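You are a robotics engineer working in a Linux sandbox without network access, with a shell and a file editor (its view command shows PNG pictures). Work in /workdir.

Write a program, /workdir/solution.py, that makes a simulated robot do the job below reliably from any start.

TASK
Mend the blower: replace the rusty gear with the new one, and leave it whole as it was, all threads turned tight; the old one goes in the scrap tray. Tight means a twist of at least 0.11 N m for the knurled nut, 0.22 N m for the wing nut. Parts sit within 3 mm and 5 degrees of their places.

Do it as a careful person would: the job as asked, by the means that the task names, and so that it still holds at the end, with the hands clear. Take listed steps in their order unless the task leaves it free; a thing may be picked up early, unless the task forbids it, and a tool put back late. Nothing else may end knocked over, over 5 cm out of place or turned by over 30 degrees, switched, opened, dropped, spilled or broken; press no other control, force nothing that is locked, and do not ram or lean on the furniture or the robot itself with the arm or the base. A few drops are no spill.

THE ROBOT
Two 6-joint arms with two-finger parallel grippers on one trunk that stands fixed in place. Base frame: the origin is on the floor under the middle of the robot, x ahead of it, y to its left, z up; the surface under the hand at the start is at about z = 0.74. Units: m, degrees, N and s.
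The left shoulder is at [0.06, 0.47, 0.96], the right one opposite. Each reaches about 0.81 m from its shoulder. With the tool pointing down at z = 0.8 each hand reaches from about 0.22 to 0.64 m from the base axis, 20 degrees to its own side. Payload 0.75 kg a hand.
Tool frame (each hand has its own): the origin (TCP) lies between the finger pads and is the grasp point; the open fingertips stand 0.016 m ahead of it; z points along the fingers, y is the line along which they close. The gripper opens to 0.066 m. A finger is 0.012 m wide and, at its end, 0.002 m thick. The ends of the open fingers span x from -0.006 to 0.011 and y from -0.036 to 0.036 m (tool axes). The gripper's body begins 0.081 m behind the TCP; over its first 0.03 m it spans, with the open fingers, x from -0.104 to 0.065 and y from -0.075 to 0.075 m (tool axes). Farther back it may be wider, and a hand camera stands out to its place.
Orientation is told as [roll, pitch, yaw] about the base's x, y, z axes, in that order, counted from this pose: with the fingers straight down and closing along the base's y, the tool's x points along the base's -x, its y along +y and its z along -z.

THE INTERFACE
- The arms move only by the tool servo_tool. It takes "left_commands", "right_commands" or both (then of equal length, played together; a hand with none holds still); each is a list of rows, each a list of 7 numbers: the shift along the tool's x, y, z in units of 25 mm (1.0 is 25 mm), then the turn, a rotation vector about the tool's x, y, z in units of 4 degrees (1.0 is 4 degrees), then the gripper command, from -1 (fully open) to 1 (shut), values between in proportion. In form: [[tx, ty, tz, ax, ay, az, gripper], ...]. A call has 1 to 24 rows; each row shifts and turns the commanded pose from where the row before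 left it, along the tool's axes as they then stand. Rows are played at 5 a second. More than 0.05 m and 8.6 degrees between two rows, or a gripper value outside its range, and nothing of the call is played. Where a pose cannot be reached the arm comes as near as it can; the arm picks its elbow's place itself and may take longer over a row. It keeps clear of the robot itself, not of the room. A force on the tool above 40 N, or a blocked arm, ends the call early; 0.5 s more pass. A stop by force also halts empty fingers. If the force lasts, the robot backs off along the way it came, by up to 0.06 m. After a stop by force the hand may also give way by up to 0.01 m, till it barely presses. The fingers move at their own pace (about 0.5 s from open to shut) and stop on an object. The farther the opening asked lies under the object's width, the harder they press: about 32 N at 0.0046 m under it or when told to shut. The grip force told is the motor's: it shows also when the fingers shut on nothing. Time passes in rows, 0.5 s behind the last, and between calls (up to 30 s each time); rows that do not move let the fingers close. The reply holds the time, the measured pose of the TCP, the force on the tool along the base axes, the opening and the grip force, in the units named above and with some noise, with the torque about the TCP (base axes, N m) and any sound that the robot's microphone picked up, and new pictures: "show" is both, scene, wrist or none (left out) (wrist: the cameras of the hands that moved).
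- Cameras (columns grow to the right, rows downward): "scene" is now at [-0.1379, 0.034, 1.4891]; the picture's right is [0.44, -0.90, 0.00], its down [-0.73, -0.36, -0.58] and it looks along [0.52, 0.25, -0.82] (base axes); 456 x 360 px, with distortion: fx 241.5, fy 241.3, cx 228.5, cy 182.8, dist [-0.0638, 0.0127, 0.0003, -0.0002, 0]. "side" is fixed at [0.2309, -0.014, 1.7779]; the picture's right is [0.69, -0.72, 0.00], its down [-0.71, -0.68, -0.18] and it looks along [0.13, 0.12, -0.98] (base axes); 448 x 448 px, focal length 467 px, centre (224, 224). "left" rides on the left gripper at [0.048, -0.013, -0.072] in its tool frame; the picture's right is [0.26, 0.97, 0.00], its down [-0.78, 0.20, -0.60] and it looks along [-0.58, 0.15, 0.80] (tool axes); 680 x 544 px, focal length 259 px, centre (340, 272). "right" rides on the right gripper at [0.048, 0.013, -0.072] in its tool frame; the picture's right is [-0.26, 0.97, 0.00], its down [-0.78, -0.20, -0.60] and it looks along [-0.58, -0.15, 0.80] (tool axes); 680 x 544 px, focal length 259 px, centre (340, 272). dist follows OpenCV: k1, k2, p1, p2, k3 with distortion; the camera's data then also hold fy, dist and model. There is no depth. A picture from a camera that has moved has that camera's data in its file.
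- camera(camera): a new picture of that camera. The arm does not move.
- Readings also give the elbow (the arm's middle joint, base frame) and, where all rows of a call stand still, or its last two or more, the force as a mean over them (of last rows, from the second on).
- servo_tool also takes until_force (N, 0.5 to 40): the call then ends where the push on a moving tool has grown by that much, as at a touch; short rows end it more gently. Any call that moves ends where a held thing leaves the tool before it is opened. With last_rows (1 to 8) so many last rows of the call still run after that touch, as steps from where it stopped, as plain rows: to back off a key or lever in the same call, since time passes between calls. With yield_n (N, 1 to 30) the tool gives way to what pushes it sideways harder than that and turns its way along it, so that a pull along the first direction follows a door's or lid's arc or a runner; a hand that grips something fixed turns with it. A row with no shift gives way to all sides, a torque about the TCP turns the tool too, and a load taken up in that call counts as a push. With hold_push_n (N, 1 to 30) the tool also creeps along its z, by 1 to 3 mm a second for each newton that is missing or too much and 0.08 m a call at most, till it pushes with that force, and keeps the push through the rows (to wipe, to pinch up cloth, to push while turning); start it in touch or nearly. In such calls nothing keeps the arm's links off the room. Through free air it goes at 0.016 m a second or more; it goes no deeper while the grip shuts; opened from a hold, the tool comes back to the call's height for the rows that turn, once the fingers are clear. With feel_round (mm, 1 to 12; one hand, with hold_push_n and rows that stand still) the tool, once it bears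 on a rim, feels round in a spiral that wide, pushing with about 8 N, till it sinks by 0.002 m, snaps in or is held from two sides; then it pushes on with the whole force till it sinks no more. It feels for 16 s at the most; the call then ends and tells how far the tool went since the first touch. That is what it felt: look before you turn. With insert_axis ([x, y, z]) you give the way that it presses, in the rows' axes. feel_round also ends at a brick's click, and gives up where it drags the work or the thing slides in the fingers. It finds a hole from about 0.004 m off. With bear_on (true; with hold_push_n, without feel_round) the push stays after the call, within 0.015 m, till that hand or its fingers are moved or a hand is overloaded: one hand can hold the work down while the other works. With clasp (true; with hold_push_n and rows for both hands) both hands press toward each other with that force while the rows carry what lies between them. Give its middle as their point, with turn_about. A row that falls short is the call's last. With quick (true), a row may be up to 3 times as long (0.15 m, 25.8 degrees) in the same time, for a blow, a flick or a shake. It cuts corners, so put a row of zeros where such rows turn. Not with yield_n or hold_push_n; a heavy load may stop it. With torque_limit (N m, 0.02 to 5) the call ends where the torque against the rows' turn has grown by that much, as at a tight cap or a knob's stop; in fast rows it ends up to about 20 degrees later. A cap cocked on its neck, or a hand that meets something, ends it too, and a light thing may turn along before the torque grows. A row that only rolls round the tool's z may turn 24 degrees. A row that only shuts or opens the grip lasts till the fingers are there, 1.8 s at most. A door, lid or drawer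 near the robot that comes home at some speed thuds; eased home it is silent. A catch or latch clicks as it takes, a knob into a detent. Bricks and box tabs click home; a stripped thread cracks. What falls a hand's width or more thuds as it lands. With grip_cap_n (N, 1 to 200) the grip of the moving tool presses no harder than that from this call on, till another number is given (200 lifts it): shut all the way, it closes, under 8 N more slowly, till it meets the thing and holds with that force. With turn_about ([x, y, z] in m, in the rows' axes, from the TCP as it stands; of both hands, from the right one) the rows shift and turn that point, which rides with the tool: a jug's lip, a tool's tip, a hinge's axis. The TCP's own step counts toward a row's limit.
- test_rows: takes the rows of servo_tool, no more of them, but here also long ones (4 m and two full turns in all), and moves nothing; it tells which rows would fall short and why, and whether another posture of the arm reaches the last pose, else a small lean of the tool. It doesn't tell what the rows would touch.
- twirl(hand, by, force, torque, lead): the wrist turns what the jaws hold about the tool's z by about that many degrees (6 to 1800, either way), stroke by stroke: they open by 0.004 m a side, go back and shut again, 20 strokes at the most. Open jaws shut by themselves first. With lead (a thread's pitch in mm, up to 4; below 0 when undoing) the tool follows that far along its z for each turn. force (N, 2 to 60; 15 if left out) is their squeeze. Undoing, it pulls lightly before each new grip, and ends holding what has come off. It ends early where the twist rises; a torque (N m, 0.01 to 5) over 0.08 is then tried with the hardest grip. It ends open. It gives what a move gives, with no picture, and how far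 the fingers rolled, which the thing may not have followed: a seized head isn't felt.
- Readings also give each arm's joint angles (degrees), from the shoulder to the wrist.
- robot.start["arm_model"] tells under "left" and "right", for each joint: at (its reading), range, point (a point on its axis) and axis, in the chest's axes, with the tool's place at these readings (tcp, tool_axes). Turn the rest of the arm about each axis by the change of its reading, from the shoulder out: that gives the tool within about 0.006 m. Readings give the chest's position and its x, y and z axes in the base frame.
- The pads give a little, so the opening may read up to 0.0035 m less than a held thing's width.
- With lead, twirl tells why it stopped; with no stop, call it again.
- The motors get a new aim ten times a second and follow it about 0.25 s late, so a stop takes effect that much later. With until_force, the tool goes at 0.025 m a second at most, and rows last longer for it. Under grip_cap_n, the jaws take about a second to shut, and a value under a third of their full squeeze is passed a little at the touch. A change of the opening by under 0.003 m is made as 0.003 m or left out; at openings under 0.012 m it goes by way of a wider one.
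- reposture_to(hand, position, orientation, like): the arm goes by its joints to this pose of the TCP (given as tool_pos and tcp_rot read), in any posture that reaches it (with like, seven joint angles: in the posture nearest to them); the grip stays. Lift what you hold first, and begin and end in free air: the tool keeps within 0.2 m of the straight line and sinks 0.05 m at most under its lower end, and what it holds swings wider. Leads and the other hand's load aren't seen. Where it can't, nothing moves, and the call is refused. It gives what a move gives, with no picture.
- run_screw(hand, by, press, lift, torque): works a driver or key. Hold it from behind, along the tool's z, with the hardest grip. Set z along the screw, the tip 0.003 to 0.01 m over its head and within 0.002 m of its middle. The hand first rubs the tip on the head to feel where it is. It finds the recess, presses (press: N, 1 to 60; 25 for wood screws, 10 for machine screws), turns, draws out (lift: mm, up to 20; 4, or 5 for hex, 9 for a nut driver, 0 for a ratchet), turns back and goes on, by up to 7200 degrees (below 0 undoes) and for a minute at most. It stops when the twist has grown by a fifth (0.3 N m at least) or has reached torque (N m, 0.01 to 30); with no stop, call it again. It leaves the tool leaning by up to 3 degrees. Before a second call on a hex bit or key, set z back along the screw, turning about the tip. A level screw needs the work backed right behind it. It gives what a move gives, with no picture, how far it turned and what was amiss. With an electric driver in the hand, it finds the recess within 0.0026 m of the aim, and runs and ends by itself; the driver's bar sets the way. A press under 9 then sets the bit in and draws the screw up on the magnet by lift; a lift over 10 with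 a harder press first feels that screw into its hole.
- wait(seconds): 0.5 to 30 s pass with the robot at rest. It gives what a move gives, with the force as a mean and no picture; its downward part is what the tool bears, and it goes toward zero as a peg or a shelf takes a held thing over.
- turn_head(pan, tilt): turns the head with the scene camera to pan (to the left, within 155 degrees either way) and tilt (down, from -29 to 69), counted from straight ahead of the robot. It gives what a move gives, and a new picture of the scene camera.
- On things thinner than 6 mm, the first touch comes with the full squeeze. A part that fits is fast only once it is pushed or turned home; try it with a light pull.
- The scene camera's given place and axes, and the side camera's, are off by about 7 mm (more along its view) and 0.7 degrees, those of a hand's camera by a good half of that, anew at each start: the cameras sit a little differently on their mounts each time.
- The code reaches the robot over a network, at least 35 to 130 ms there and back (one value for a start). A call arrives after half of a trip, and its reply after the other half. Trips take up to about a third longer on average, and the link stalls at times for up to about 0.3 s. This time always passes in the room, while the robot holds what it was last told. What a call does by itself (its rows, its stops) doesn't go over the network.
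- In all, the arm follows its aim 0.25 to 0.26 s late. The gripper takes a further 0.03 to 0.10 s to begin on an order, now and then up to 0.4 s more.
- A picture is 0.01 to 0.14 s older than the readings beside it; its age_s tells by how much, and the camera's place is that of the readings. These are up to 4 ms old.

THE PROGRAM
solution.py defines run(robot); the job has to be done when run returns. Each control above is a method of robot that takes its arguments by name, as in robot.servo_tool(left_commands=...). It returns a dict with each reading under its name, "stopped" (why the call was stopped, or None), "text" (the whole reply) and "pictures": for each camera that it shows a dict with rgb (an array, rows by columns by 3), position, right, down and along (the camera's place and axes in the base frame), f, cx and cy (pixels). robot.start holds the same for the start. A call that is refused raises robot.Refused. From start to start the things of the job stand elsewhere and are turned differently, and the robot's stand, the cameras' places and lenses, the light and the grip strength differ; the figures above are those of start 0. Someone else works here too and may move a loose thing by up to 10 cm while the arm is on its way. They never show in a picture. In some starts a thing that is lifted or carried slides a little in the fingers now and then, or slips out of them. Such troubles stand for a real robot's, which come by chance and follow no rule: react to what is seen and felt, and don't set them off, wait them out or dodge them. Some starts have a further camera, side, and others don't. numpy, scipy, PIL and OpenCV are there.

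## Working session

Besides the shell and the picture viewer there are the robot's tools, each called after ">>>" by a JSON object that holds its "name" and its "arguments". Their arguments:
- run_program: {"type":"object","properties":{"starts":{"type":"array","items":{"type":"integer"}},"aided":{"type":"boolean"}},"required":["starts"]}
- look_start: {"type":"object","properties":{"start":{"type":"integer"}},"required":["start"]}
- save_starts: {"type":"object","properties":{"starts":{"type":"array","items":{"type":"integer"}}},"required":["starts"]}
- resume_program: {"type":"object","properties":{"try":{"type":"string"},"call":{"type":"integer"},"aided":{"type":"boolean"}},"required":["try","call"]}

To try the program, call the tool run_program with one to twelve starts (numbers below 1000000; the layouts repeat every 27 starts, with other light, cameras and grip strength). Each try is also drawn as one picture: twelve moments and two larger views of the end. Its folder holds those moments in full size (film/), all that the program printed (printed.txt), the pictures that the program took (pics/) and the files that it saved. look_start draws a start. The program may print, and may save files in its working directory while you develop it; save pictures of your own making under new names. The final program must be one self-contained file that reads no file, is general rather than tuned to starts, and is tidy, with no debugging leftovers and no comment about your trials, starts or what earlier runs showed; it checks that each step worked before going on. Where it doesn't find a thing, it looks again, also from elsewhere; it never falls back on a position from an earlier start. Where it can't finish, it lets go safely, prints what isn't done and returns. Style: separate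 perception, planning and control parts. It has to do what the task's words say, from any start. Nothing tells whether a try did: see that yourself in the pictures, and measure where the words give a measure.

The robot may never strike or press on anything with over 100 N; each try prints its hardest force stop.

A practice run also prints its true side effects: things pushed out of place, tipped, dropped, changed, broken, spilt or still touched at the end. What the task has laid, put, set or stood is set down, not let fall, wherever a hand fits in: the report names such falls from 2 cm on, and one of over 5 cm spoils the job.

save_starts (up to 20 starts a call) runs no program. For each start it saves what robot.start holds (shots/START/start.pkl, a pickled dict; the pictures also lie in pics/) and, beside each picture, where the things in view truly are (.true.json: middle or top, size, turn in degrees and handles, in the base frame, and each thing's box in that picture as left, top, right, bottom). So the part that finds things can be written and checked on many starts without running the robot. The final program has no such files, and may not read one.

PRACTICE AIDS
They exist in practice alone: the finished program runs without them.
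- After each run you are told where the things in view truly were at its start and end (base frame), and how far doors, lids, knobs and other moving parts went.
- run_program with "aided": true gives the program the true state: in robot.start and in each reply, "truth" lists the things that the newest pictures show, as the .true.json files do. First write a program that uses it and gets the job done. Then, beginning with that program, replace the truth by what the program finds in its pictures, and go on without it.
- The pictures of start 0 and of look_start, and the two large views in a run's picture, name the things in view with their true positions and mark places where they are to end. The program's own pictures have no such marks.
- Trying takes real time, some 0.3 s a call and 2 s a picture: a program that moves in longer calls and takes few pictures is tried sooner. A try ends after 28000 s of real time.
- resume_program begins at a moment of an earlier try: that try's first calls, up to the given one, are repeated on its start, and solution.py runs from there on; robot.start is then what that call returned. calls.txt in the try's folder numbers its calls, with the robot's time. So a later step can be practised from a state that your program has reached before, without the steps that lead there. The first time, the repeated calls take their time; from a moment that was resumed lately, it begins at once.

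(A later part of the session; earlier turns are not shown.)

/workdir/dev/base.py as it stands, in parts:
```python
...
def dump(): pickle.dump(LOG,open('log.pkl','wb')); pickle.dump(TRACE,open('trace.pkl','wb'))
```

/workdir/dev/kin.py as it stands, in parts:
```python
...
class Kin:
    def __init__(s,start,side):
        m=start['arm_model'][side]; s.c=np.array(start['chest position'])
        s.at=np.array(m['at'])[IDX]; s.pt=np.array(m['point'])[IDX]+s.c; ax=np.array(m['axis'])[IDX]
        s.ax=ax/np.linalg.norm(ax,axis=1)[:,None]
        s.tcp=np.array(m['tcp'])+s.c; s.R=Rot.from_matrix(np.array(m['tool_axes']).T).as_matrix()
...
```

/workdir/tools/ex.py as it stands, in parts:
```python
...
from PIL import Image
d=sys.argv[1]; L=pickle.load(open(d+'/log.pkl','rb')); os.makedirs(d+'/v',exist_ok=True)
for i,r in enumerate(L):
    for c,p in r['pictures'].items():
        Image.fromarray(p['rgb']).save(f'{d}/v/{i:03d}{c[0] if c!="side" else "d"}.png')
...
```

View /workdir/out/a.png

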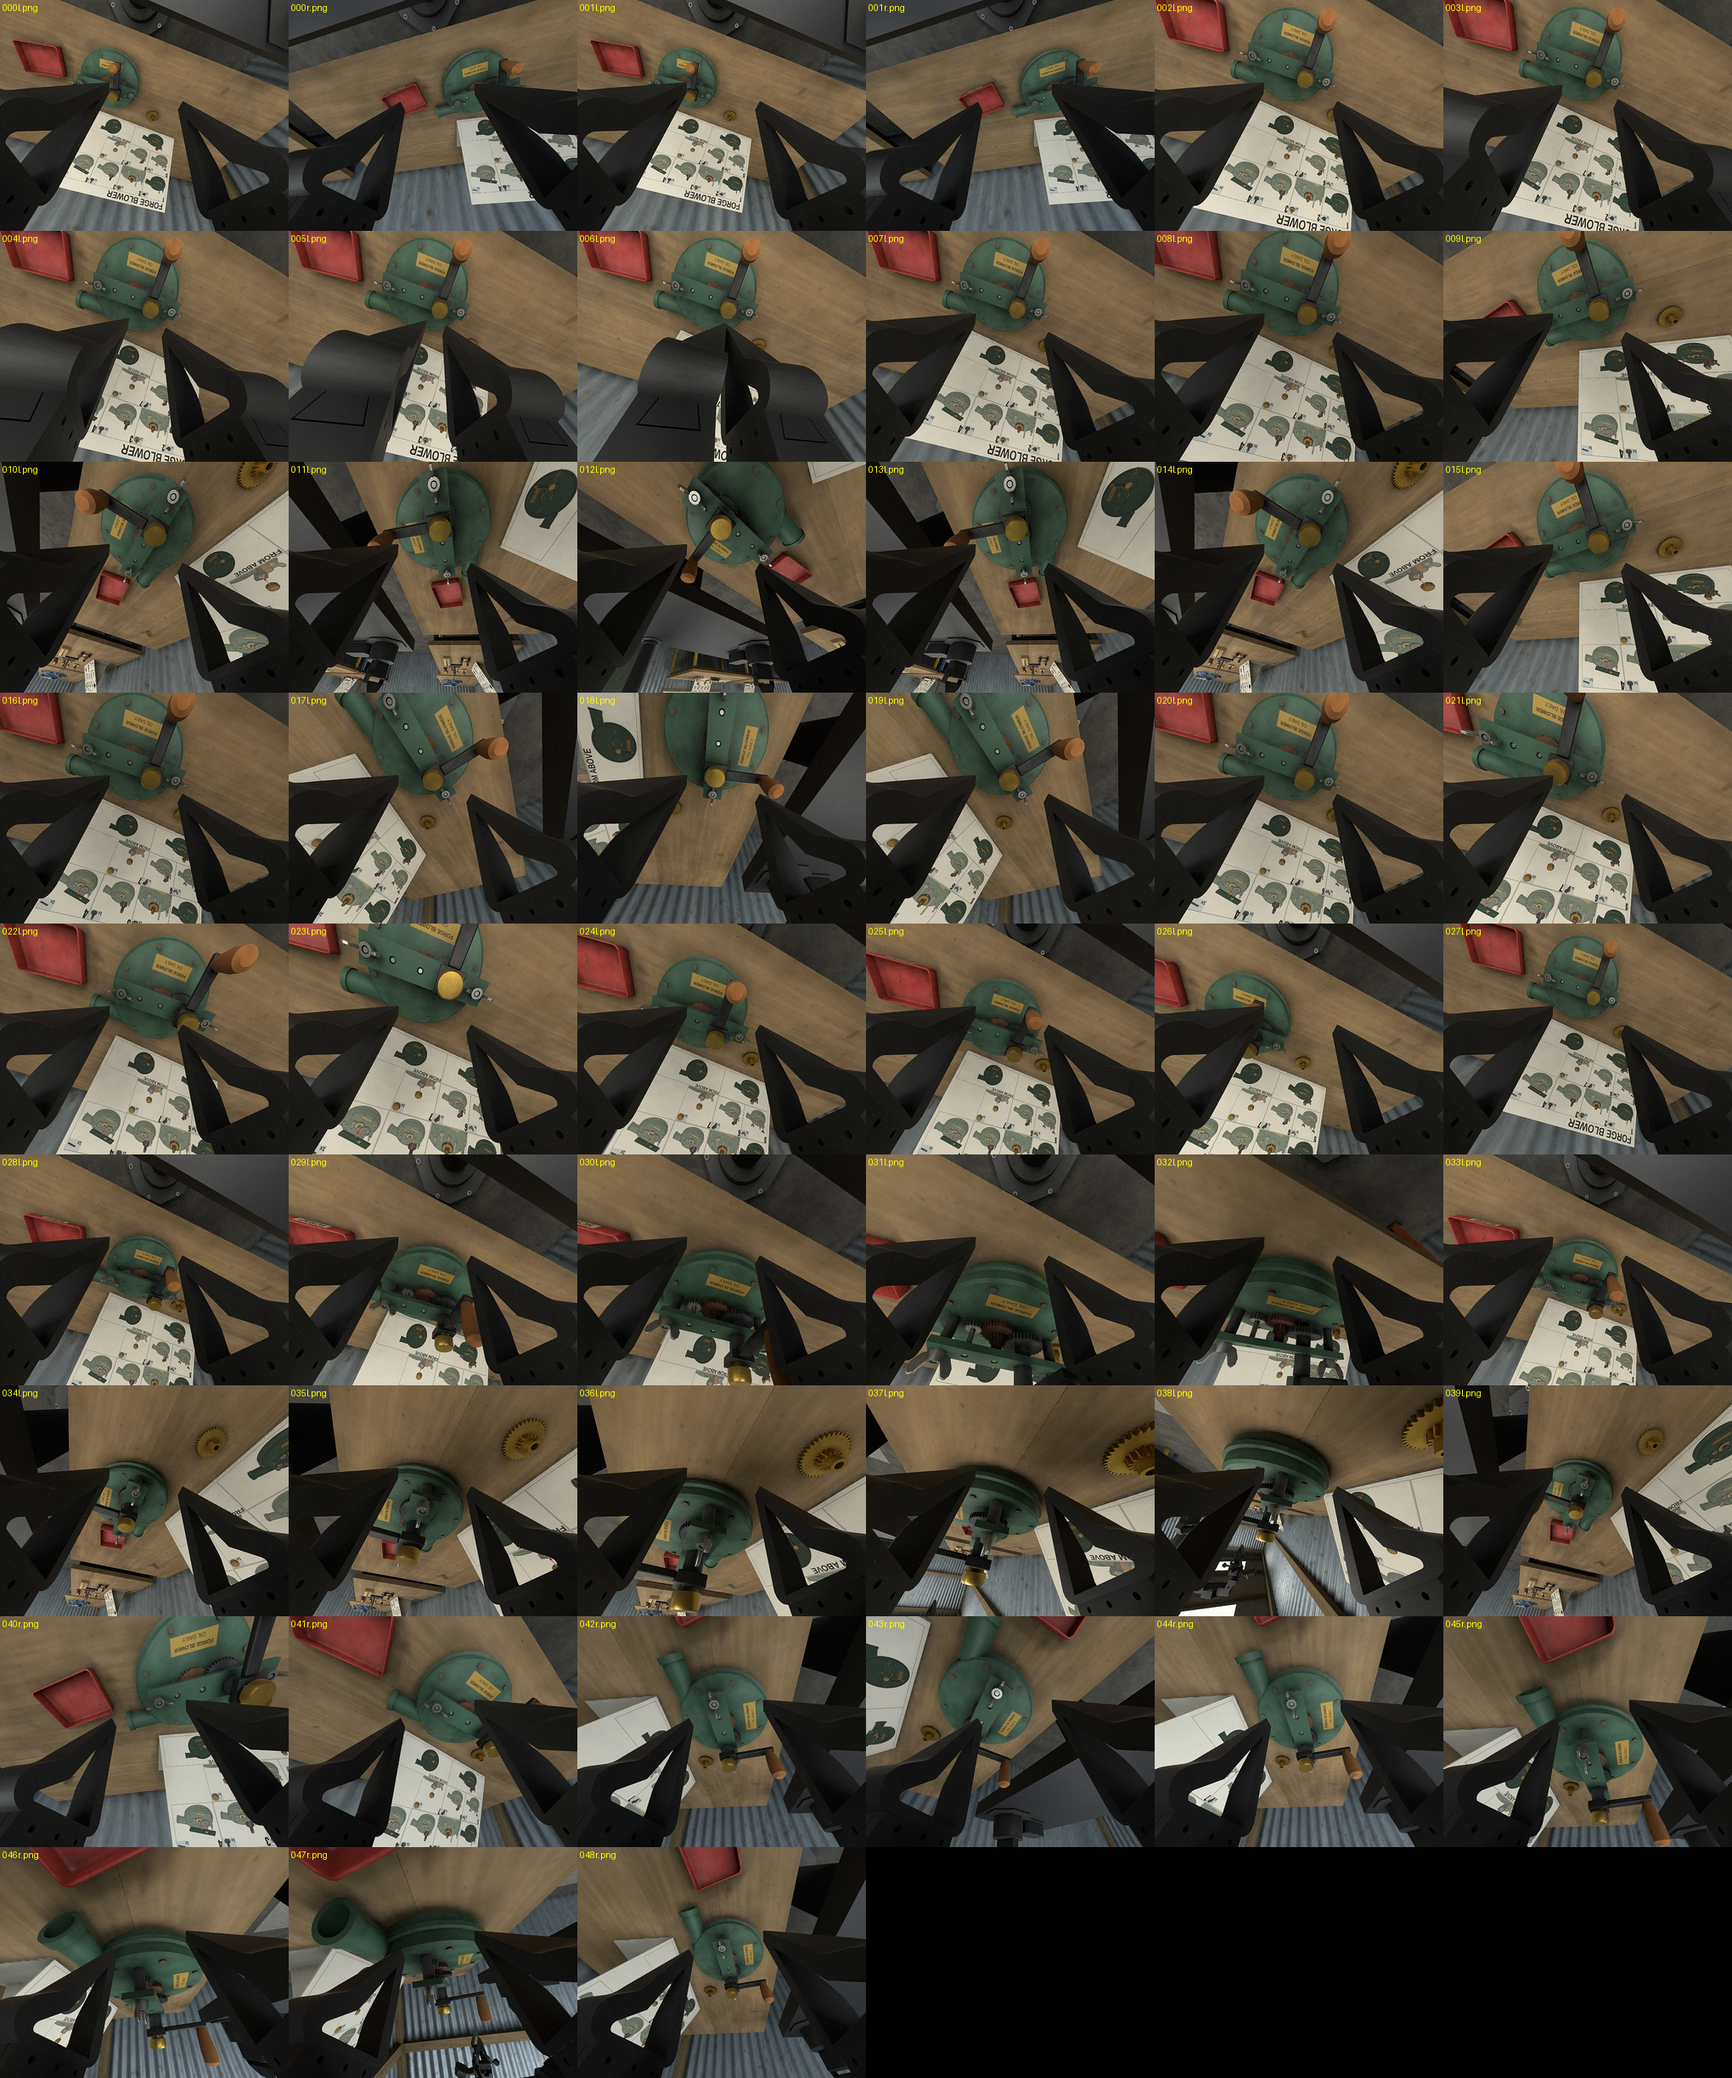

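```bash
cd /workdir; cat > tools/sfm.py <<'E'
import sys,pickle,numpy as np,cv2
sys.path.insert(0,'dev')
from kin import *
from scipy.optimize import least_squares
from scipy.sparse import lil_matrix
d=sys.argv[1]
L=pickle.load(open(d+'/log.pkl','rb'))
V=[]
for i,r in enumerate(L):
    if i==0: continue
    for s in('left','right'):
        if s in r['pictures']:
            c=r['pictures'][s]
            V.append(dict(i=i,side=s,rgb=c['rgb'],p=np.array(c['position']),R=Rot.from_matrix(np.array([c['right'],c['down'],c['along']]).T).as_matrix(),r=r))
f=258.7;C=np.array([339.5,271.5])
sift=cv2.SIFT_create(contrastThreshold=0.012,enable_precise_upscale=True)
for v in V:
    g=cv2.cvtColor(v['rgb'],cv2.COLOR_RGB2GRAY)
    m=(cv2.GaussianBlur(g,(0,0),5)>42).astype(np.uint8)
    kp,de=sift.detectAndCompute(cv2.GaussianBlur(g,(0,0),0.6),m)
    de=np.sqrt(de/de.sum(1,keepdims=True))
    v['uv']=np.array([k.pt for k in kp]); v['de']=de.astype(np.float32); v['sz']=np.array([k.size for k in kp])
par={}
def find(a):
    while par.setdefault(a,a)!=a: par[a]=par[par[a]]; a=par[a]
    return a
K=np.array([[f,0,C[0]],[0,f,C[1]],[0,0,1]])
bf=cv2.BFMatcher()
for a in range(len(V)):
    for b in range(a+1,len(V)):
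        A,B=V[a],V[b]
        m=[x for x,y in bf.knnMatch(A['de'],B['de'],2) if x.distance<0.72*y.distance]
        if len(m)<12: continue
        ia=np.array([x.queryIdx for x in m]);ib=np.array([x.trainIdx for x in m])
        ok=(A['sz'][ia]<9)&(B['sz'][ib]<9)
        if np.linalg.norm(A['p']-B['p'])>0.02: ok&=np.linalg.norm(A['uv'][ia]-B['uv'][ib],axis=1)>3
        ra=np.c_[(A['uv'][ia]-C)/f,np.ones(len(ia))]@A['R'].T; rb=np.c_[(B['uv'][ib]-C)/f,np.ones(len(ia))]@B['R'].T
        n=np.cross(ra,rb); ok&=np.abs(n@(B['p']-A['p']))/(np.linalg.norm(n,axis=1)+1e-9)<0.04
        ia,ib=ia[ok],ib[ok]
        if len(ia)<12: continue
        E,inl=cv2.findEssentialMat(A['uv'][ia],B['uv'][ib],K,cv2.RANSAC,0.999,0.7)
        if inl is None or inl.sum()<12: continue
        for x,y in zip(ia[inl[:,0]>0],ib[inl[:,0]>0]): par[find((a,x))]=find((b,y))
T={}
for k in list(par): T.setdefault(find(k),[]).append(k)
T=[t for t in T.values() if len(t)>=3 and len({a for a,_ in t})==len(t)]
X=[];obs=[]
for t in T:
    M=np.zeros((3,3));y=np.zeros(3);D=[]
    for a,k in t:
        r=V[a]['R']@np.r_[(V[a]['uv'][k]-C)/f,1]; r/=np.linalg.norm(r); P=np.eye(3)-np.outer(r,r); M+=P;y+=P@V[a]['p'];D.append(r)
    if np.linalg.eigvalsh(M)[0]<0.02: continue
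    x=np.linalg.solve(M,y)
    if x[2]<0.68 or x[2]>1.05 or np.linalg.norm(x[:2]-[0.45,0.1])>0.55: continue
    if min((V[a]['R'].T@(x-V[a]['p']))[2] for a,k in t)<0.04: continue
    for a,k in t: obs.append((a,len(X),*V[a]['uv'][k]))
    X.append(x)
X=np.array(X);obs=np.array(obs);print(len(X),len(obs))
ci=obs[:,0].astype(int);pi=obs[:,1].astype(int);uv=obs[:,2:]
P=np.array([v['p'] for v in V]);Rs=np.array([v['R'] for v in V]);P0=P.copy();Rs0=Rs.copy()
nc=len(V)
def skew(v):
    S=np.zeros(v.shape[:-1]+(3,3));S[...,0,1]=-v[...,2];S[...,0,2]=v[...,1];S[...,1,0]=v[...,2];S[...,1,2]=-v[...,0];S[...,2,0]=-v[...,1];S[...,2,1]=v[...,0];return S
import scipy.sparse as sp, scipy.sparse.linalg as sl
for it,sc in enumerate([20]*4+[8]*4+[3]*5+[1]*6+[0.5]*12):
    dX=X[pi]-P[ci]; q=np.einsum('nji,nj->ni',Rs[ci],dX)
    e=uv-(q[:,:2]/q[:,2:]*f+C); en=np.linalg.norm(e,axis=1); w=1/(1+(en/sc)**2)*(q[:,2]>0.02)
    Jq=np.zeros((len(q),2,3));Jq[:,0,0]=Jq[:,1,1]=f/q[:,2];Jq[:,:,2]=-f*q[:,:2]/q[:,2:]**2
    JX=Jq@Rs[ci].transpose(0,2,1); Jc=np.concatenate([-JX,JX@skew(dX)],2)
    n=len(q);rows=np.arange(2*n).reshape(n,2,1)
    J=sp.csr_matrix((np.r_[Jc.ravel(),JX.ravel()],(np.r_[np.broadcast_to(rows,Jc.shape).ravel(),np.broadcast_to(rows,JX.shape).ravel()],np.r_[np.broadcast_to(ci[:,None,None]*6+np.arange(6),Jc.shape).ravel(),np.broadcast_to(nc*6+pi[:,None,None]*3+np.arange(3),JX.shape).ravel()])),shape=(2*n,nc*6+3*len(X)))
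    W=sp.diags(np.repeat(w,2)/(0.5*sc)**2)
    pr=np.r_[np.tile([1/.01**2]*3+[1/.07**2]*3,nc),np.ones(3*len(X))*100]
    e0=np.r_[np.c_[P0-P,Rot.from_matrix(Rs0@Rs.transpose(0,2,1)).as_rotvec()].ravel(),np.zeros(3*len(X))]
    dd=sl.spsolve((J.T@W@J+sp.diags(pr)).tocsc(),J.T@W@e.ravel()+pr*e0)
    c=dd[:nc*6].reshape(nc,6);P+=c[:,:3];Rs=Rot.from_rotvec(c[:,3:]).as_matrix()@Rs;X+=dd[nc*6:].reshape(-1,3)
print('median',np.median(en),(en<1).mean())
for a,v in enumerate(V):
    v['P']=P[a];v['Rb']=Rs[a];v['n']=int(((ci==a)&(en<1)).sum())
    for k in('uv','de','sz'): v.pop(k)
    print(v['i'],v['side'][0],v['n'],np.round((P[a]-P0[a])*1000,1),np.round(Rot.from_matrix(Rs[a]@Rs0[a].T).as_rotvec(degrees=True),2))
pickle.dump((V,X),open(d+'/sfm.pkl','wb'))
E
time python3 tools/sfm.py runs/005_start4
```

```text
1008 6992
median 0.1952372370119439 0.9283466819221968
1 l 254 [ 0.7 -1.4  3.7] [-2.95  1.35  0.47]
1 r 75 [-11.9   0.6 -12.8] [ 3.51 -2.34 -1.05]
2 l 321 [-0.  -1.9  4. ] [-3.11  1.11  0.83]
3 l 308 [-0.1 -1.8  4.2] [-3.07  1.12  0.86]
4 l 255 [-0.1 -1.7  4.1] [-3.1   1.1   0.84]
5 l 167 [ 0.  -1.7  3.9] [-3.13  1.1   0.86]
6 l 61 [ 0.3 -1.8  4. ] [-3.09  1.15  0.88]
7 l 321 [ 0.2 -1.8  4.1] [-3.1   1.16  0.86]
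8 l 285 [ 0.9 -1.6  4. ] [-3.1   1.06  1.3 ]
9 l 115 [ 0.2 -2.3  2.6] [-3.08  1.33  1.39]
10 l 99 [-1.5 -2.3  1.1] [-2.88  1.52  1.41]
11 l 19 [-2.4 -1.7  0.3] [-2.5   1.59  1.43]
12 l 5 [ 6.1 -4.4 -0.5] [-0.46  4.01  3.59]
13 l 19 [-2.7 -1.2  0.1] [-2.63  1.51  1.38]
14 l 88 [-1.1 -2.4  1.4] [-2.86  1.52  1.41]
15 l 123 [ 0.2 -2.2  2.7] [-3.08  1.36  1.37]
16 l 267 [ 1.  -1.2  4.3] [-3.06  1.06  1.23]
17 l 157 [ 1.7 -0.3  4.7] [-2.85  0.83  1.43]
18 l 32 [-0.4  0.9  3.7] [-2.54  0.5   1.39]
19 l 178 [ 1.4 -0.2  4.6] [-2.84  0.81  1.42]
20 l 310 [ 1.3 -1.4  4.2] [-3.05  1.05  1.44]
21 l 266 [ 4.1 -2.2  5.2] [-3.07  0.69  2.04]
22 l 217 [-1.3  0.3  3.2] [-2.97  1.43  0.91]
23 l 208 [ 2.2 -2.   5.1] [-3.12  0.79  1.42]
24 l 281 [ 1.3 -0.2  3.5] [-2.78  1.27  1.82]
25 l 264 [-0.5  1.6  2. ] [-2.67  1.63  1.62]
26 l 255 [3.6 0.2 3.9] [-2.71  1.19  2.29]
27 l 288 [-1.  -2.1  3.5] [-3.08  1.12  0.25]
28 l 204 [-1.6  3.6  1.6] [-2.29  2.25  1.5 ]
29 l 107 [0.4 4.8 1.4] [-2.24  1.92  2.47]
30 l 57 [1.4 5.1 1.8] [-2.24  1.74  2.81]
31 l 8 [4.1 8.  0.6] [-2.95  1.39  3.08]
32 l 17 [ 2.5  5.  -0.4] [-1.58  1.91  3.56]
33 l 179 [-1.3  4.   1.3] [-2.25  2.14  1.72]
34 l 42 [ 3.1 -3.2  2.8] [-2.94  0.44  2.55]
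35 l 20 [ 4.3 -0.7  3.6] [-2.7   0.6   3.09]
36 l 25 [6.4 0.7 4.2] [-2.47  0.43  3.43]
37 l 20 [12.6 -0.  -1.2] [-1.67 -1.86  4.09]
38 l 2 [11.6 -0.7  2.1] [ 0.69 -3.09  5.42]
39 l 56 [ 2.5 -3.8  2.8] [-3.    0.62  2.05]
40 r 120 [-8.4 -1.6 -9.8] [ 3.3  -2.58 -1.01]
41 r 210 [ -6.1   0.  -11.7] [ 3.26 -2.74 -1.08]
42 r 42 [ -4.8   1.9 -11.3] [ 3.36 -2.74 -1.04]
43 r 31 [-6.8  4.4 -8.7] [ 3.32 -2.93 -1.15]
44 r 40 [ -5.4   2.3 -11.4] [ 3.33 -2.84 -1.1 ]
45 r 30 [ -4.7   3.6 -12.1] [ 3.36 -2.77 -1.03]
46 r 8 [ -3.1   5.  -11.8] [ 2.95 -3.44 -1.72]
47 r 2 [-0.7 -2.9 -6.2] [ 0.93 -4.63 -2.3 ]
48 r 33 [ -7.6   0.5 -12.7] [ 3.24 -2.86 -1.04]
real	0m26.254s
user	0m35.752s
sys	0m1.097s
```

```bash
cd /workdir; cat > tools/ortho.py <<'E'
import numpy as np,cv2
f=258.7;C=np.array([339.5,271.5])
def plane_view(rgb,R,p,origin,ex,ey,xr,yr,res):
    xs=np.arange(xr[0],xr[1],res)+res/2; ys=np.arange(yr[1],yr[0],-res)-res/2
    G=np.array(origin)+xs[None,:,None]*np.array(ex)+ys[:,None,None]*np.array(ey)
    q=(G-p)@R; uv=(q[...,:2]/np.maximum(q[...,2:],1e-6)*f+C).astype(np.float32)
    return cv2.remap(rgb,uv[...,0],uv[...,1],cv2.INTER_CUBIC)
def grid(im,xr,yr,res,step,gain=1.0):
    im=np.clip(im.astype(float)*gain,0,255).astype(np.uint8).copy(); ov=im.copy()
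    for x in np.arange(np.ceil(xr[0]/step)*step,xr[1],step):
        c=int((x-xr[0])/res); cv2.line(ov,(c,0),(c,im.shape[0]),(255,255,255),1); cv2.putText(im,'%g'%round(x,3),(c+2,10),0,0.35,(255,255,0),1)
    for y in np.arange(np.ceil(yr[0]/step)*step,yr[1],step):
        c=int((yr[1]-y)/res); cv2.line(ov,(0,c),(im.shape[1],c),(255,255,255),1); cv2.putText(im,'%g'%round(y,3),(2,c-2),0,0.35,(255,255,0),1)
    return cv2.addWeighted(im,0.8,ov,0.2,0)
E
cat > /tmp/a.py <<'E'
import sys; sys.path[:0]=['dev','tools']
from kin import *; from ortho import *
import pickle
from PIL import Image
V,X=pickle.load(open('runs/005_start4/sfm.pkl','rb'))
m=(X[:,2]<0.765)&(np.linalg.norm(X[:,:2]-[.4,.08],axis=1)>0.12)&(X[:,0]<0.56)
A=np.c_[X[m,:2],np.ones(m.sum())];w=np.ones(m.sum())
for i in range(30):
    c=np.linalg.lstsq(A*w[:,None],X[m,2]*w,rcond=None)[0]; e=X[m,2]-A@c; w=1/np.sqrt(1+(e/0.0007)**2)
print(m.sum(),c,np.median(abs(e)))
n=np.array([-c[0],-c[1],1]);n/=np.linalg.norm(n)
o=np.array([0.402,0.08,c@[0.402,0.08,1]]); ex=np.array([np.cos(np.radians(-86)),np.sin(np.radians(-86)),0]);ex-=n*(n@ex);ex/=np.linalg.norm(ex)
B=np.array([ex,np.cross(n,ex),n]).T
for v in V: v['p']=B.T@(v['P']-o)*1000; v['R']=B.T@v['Rb']
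Xb=(X-o)@B*1000
k=np.linalg.norm(Xb[:,:2],axis=1)<100
print(np.histogram(Xb[k,2],np.arange(40,100,1.)))
pickle.dump(V,open('out/V4.pkl','wb'))
VV={(v['i']):v for v in V}
ims=[]
for i,z in((8,50),(22,50),(8,94),(23,94)):
    v=VV[i]; xr=(-120,160);yr=(-115,115)
    ims.append(grid(plane_view(v['rgb'],v['R'],v['p'],(0,0,z),(1,0,0),(0,1,0),xr,yr,0.33),xr,yr,0.33,20,1.5))
Image.fromarray(np.vstack([np.hstack(ims[:2]),np.hstack(ims[2:])])).save('out/a.png')
E
python3 /tmp/a.py
```

```text
77 [0.05544482 0.03119314 0.71675321] 0.0026938869008082955
(array([ 1,  0,  1,  0,  4,  0,  6, 19, 41,  3,  1,  1,  1,  1,  0,  3,  0,
        0,  1,  0,  0,  0,  0,  0,  0,  0,  0,  0,  0,  0,  0,  0,  0,  0,
        0,  0,  0,  0,  0,  0,  1,  0,  0,  0,  0,  0,  0,  0,  0,  1,  0,
        0,  0,  0,  0,  0,  0,  1,  3]), array([40., 41., 42., 43., 44., 45., 46., 47., 48., 49., 50., 51., 52.,
       53., 54., 55., 56., 57., 58., 59., 60., 61., 62., 63., 64., 65.,
       66., 67., 68., 69., 70., 71., 72., 73., 74., 75., 76., 77., 78.,
       79., 80., 81., 82., 83., 84., 85., 86., 87., 88., 89., 90., 91.,
       92., 93., 94., 95., 96., 97., 98., 99.]))
```

View /workdir/out/a.png

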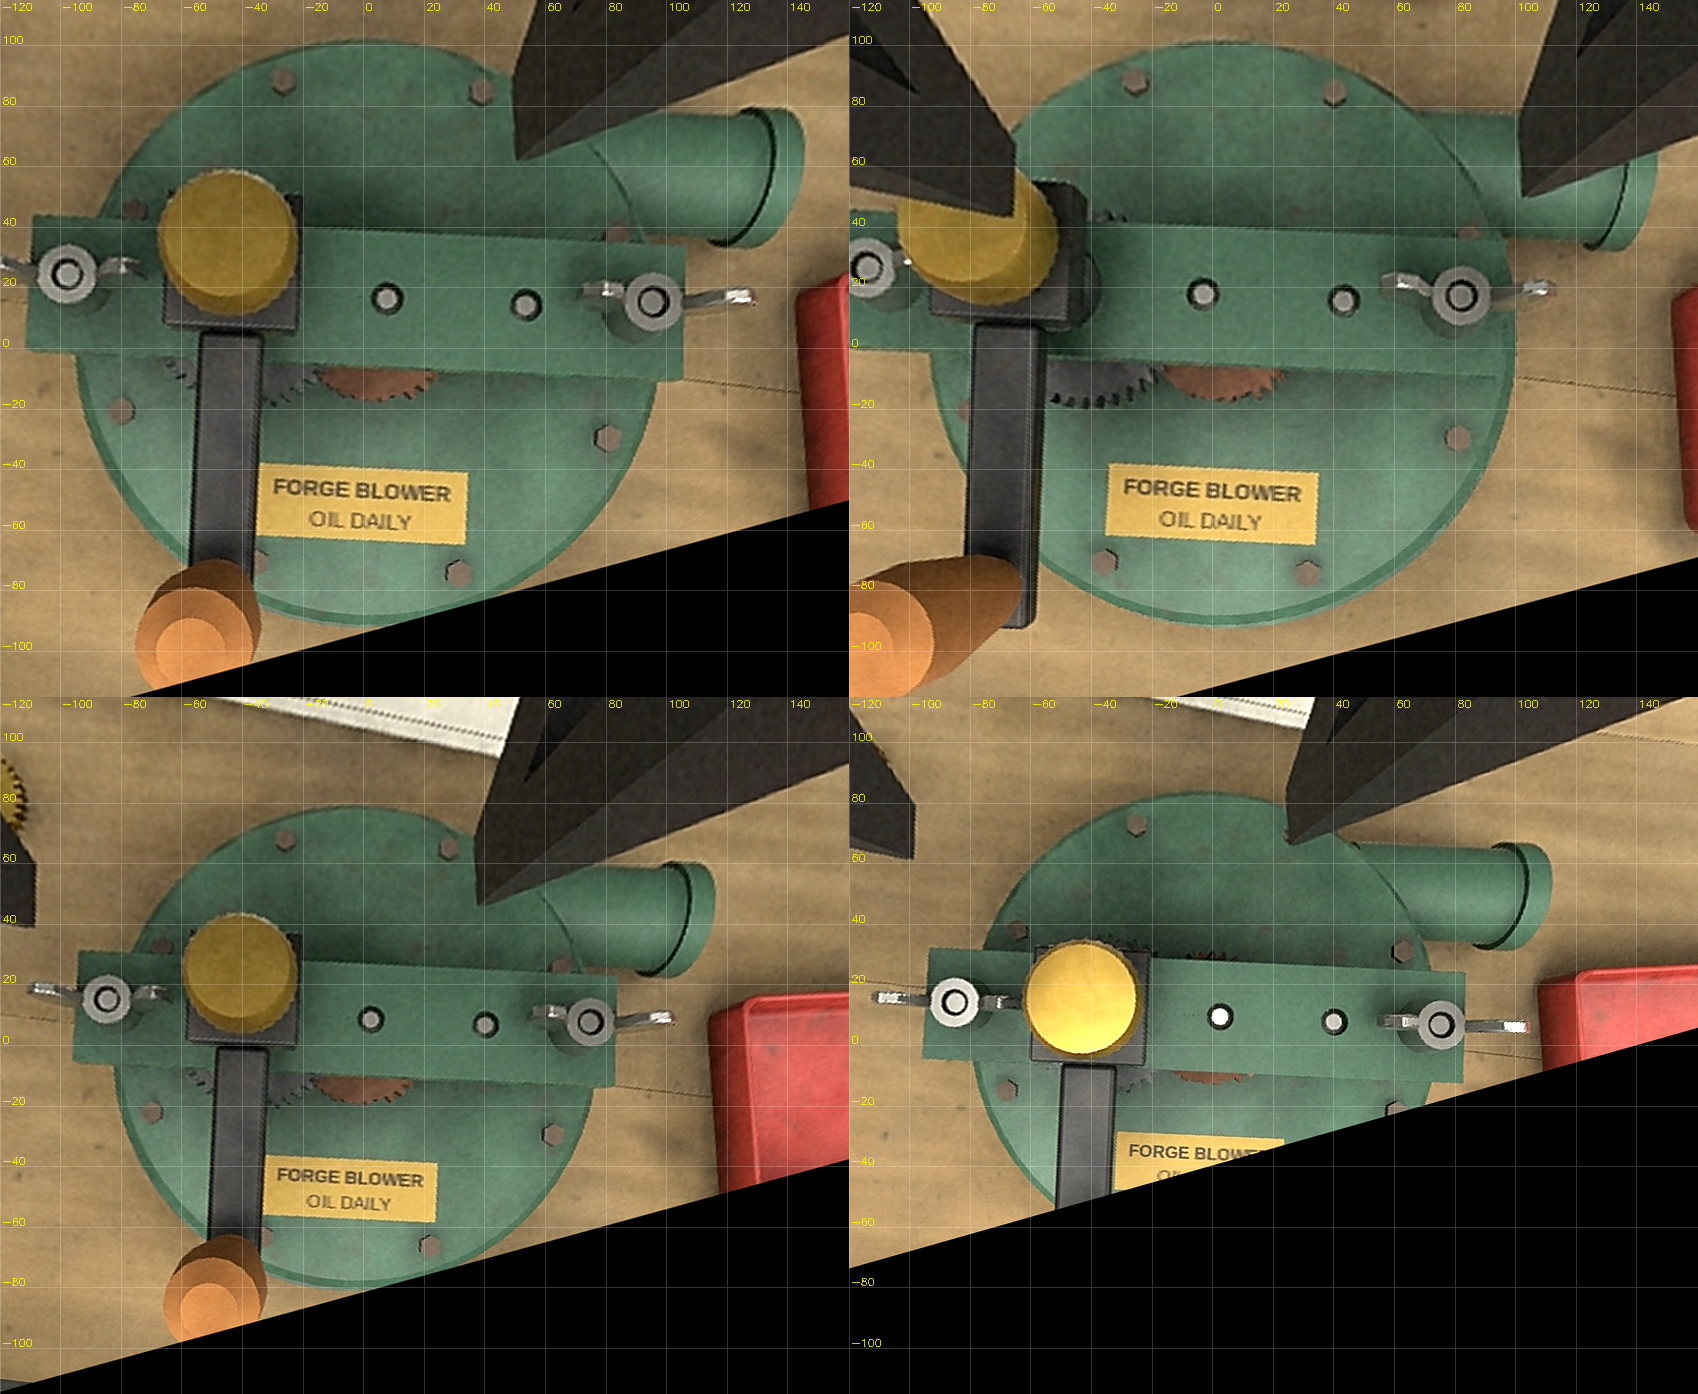

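```bash
cd /workdir; cat > tools/zoom.py <<'E'
import sys,numpy as np,cv2
from PIL import Image
def zoom(rgb,box,sc,gamma=1.0,step=20):
    l,t,r,b=box
    im=cv2.resize(rgb[t:b,l:r],None,fx=sc,fy=sc,interpolation=cv2.INTER_CUBIC)
    im=(255*(im/255.)**gamma).astype(np.uint8)
    if step:
        for x in range(-(-l//step)*step,r,step):
            c=int((x-l+.5)*sc); cv2.line(im,(c,0),(c,6),(255,255,0),1); cv2.putText(im,str(x),(c+2,16),0,0.35,(255,255,0),1)
            for y in range(-(-t//step)*step,b,step): cv2.circle(im,(c,int((y-t+.5)*sc)),1,(0,255,255),-1)
        for y in range(-(-t//step)*step,b,step):
            c=int((y-t+.5)*sc); cv2.line(im,(0,c),(6,c),(255,255,0),1); cv2.putText(im,str(y),(8,c+4),0,0.35,(255,255,0),1)
    return im
def sheet(ims,cols,path):
    H=max(i.shape[0] for i in ims);W=max(i.shape[1] for i in ims)
    M=np.zeros((H*(-(-len(ims)//cols)),W*cols,3),np.uint8)
    for k,i in enumerate(ims): M[k//cols*H:k//cols*H+i.shape[0],k%cols*W:k%cols*W+i.shape[1]]=i
    Image.fromarray(M).save(path)
def load(p): return np.array(Image.open(p).convert('RGB'))
E
python3 -c "
import sys; sys.path.insert(0,'tools')
from zoom import *
d='runs/005_start4/v/'
sheet([zoom(load(d+'031l.png'),(130,220,530,544),2.3,0.55),zoom(load(d+'032l.png'),(130,220,530,544),2.3,0.55),zoom(load(d+'036l.png'),(130,170,530,544),2.3,0.55),zoom(load(d+'046r.png'),(80,130,480,504),2.3,0.55)],2,'out/a.png')
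"
```

```text
(no output)
```

View /workdir/out/a.png

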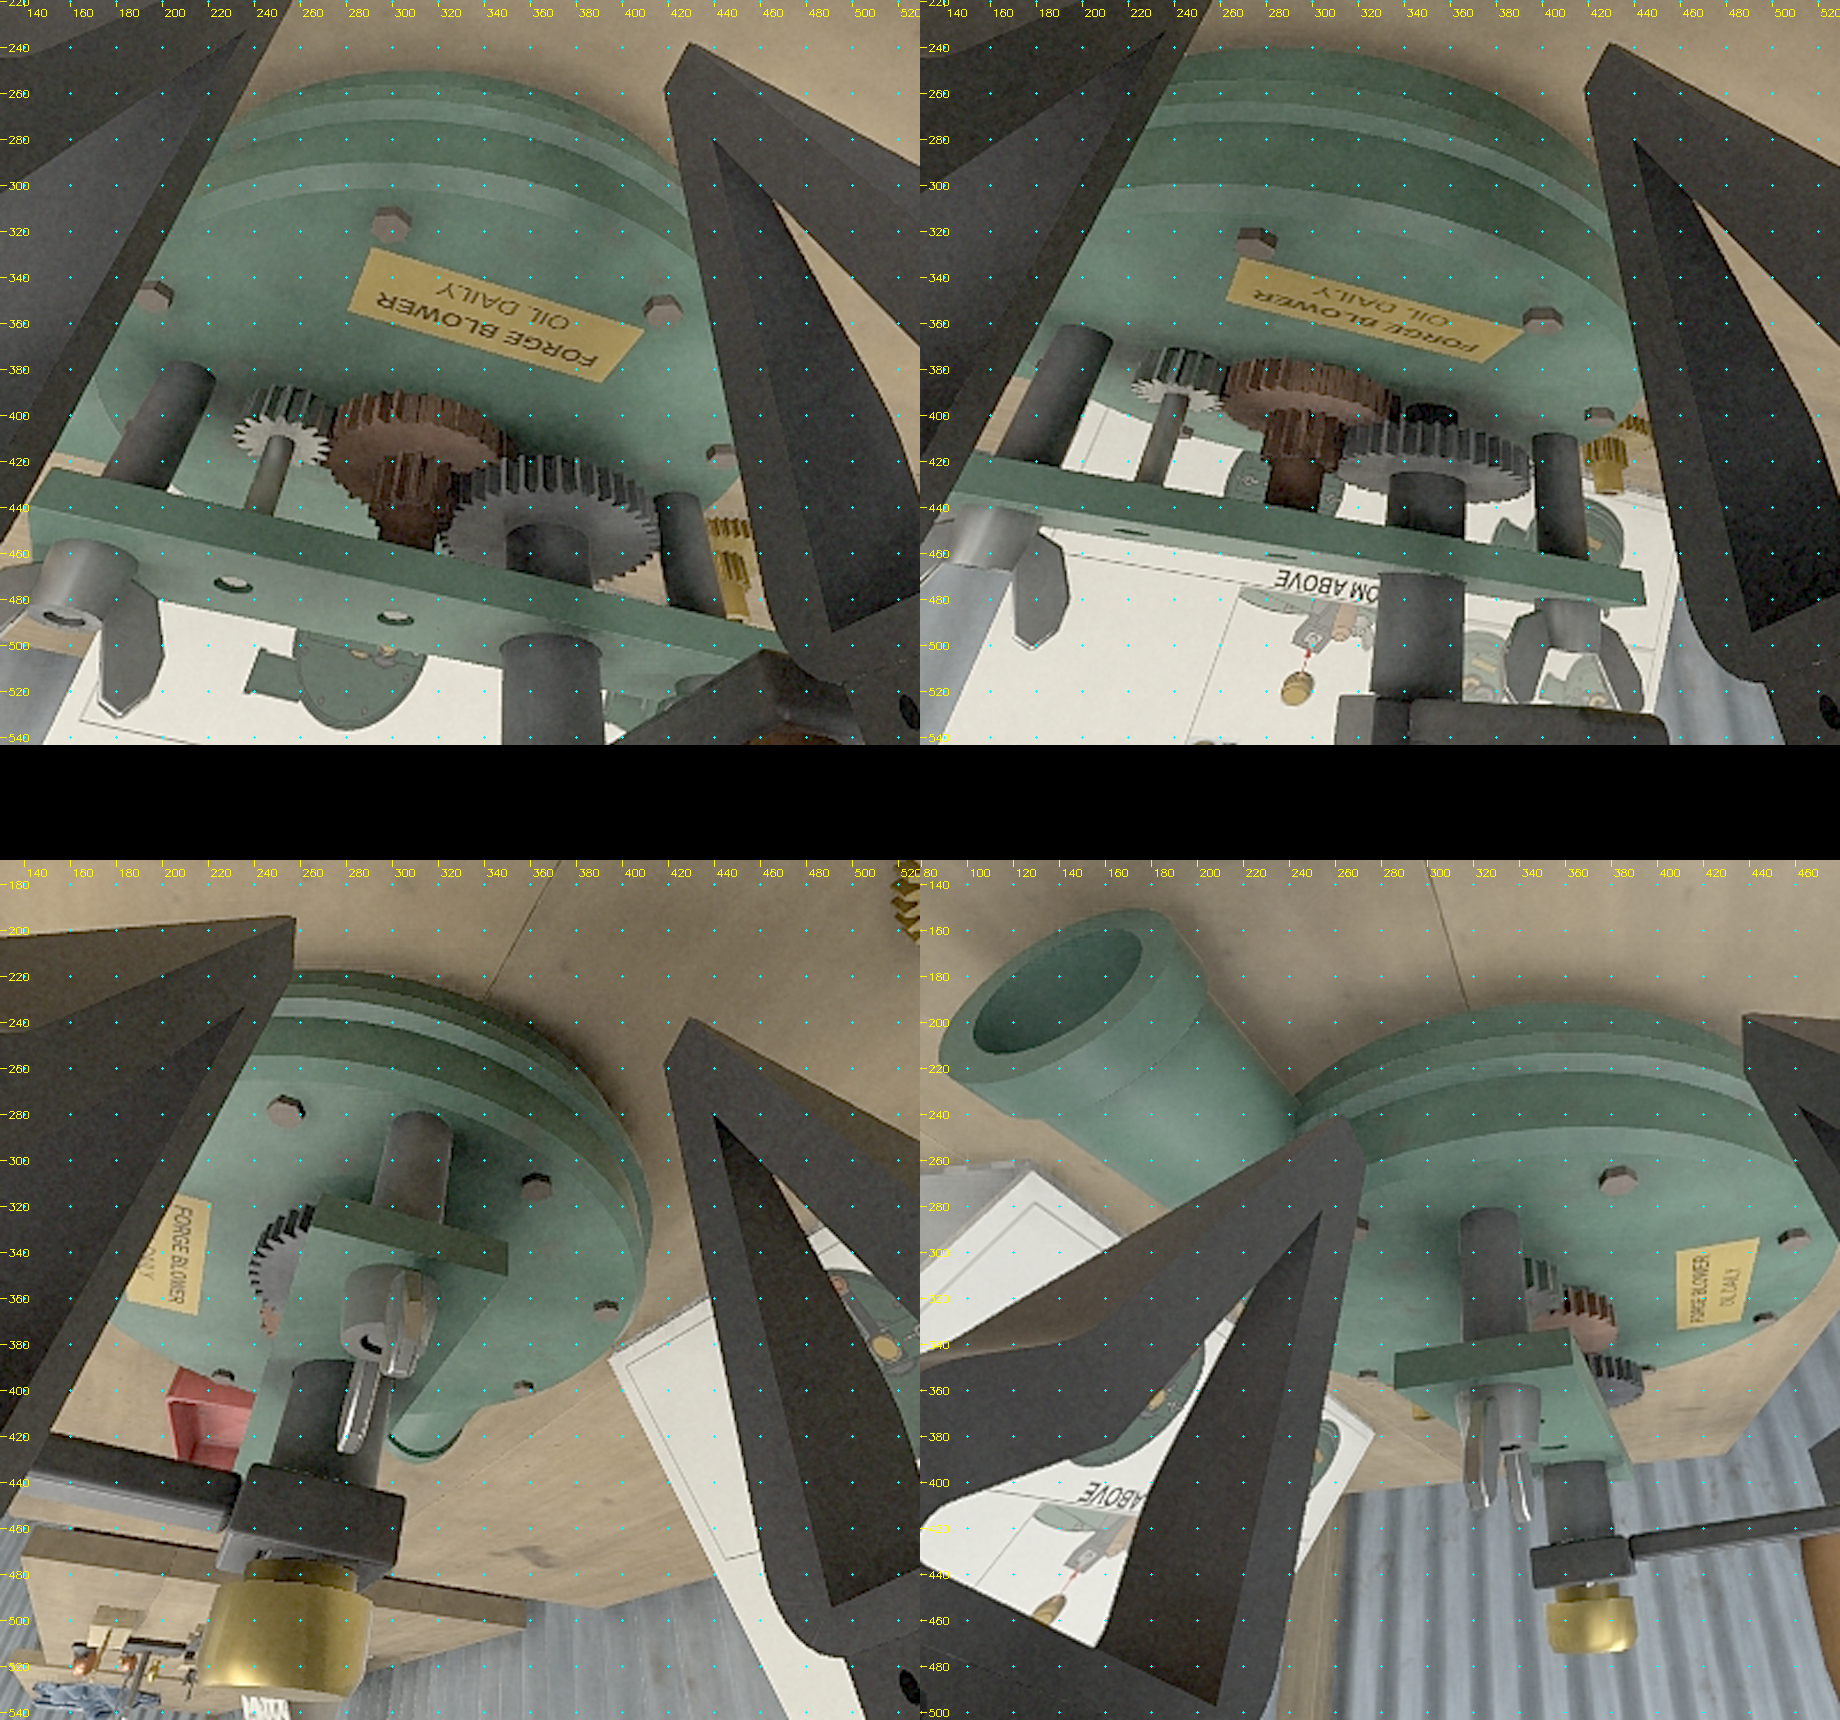

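```bash
cd /workdir; python3 -c "
import sys; sys.path.insert(0,'tools')
from zoom import *
d='runs/005_start4/v/'
sheet([zoom(load(d+'002l.png'),(0,180,680,544),1.4,0.5),zoom(load(d+'004l.png'),(0,180,680,544),1.4,0.5),zoom(load(d+'005l.png'),(0,180,680,544),1.4,0.5),zoom(load(d+'006l.png'),(0,180,680,544),1.4,0.5),zoom(load(d+'002l.png'),(200,180,470,300),3.5,0.5,10),zoom(load(d+'005l.png'),(200,180,470,300),3.5,0.5,10)],2,'out/a.png')
import pickle
L=pickle.load(open('runs/005_start4/log.pkl','rb'))
print([r['left_opening'] for r in L[2:8]])
"
```

```text
[0.0661, 0.05, 0.0329, 0.0171, 0.0, 0.0655]
```

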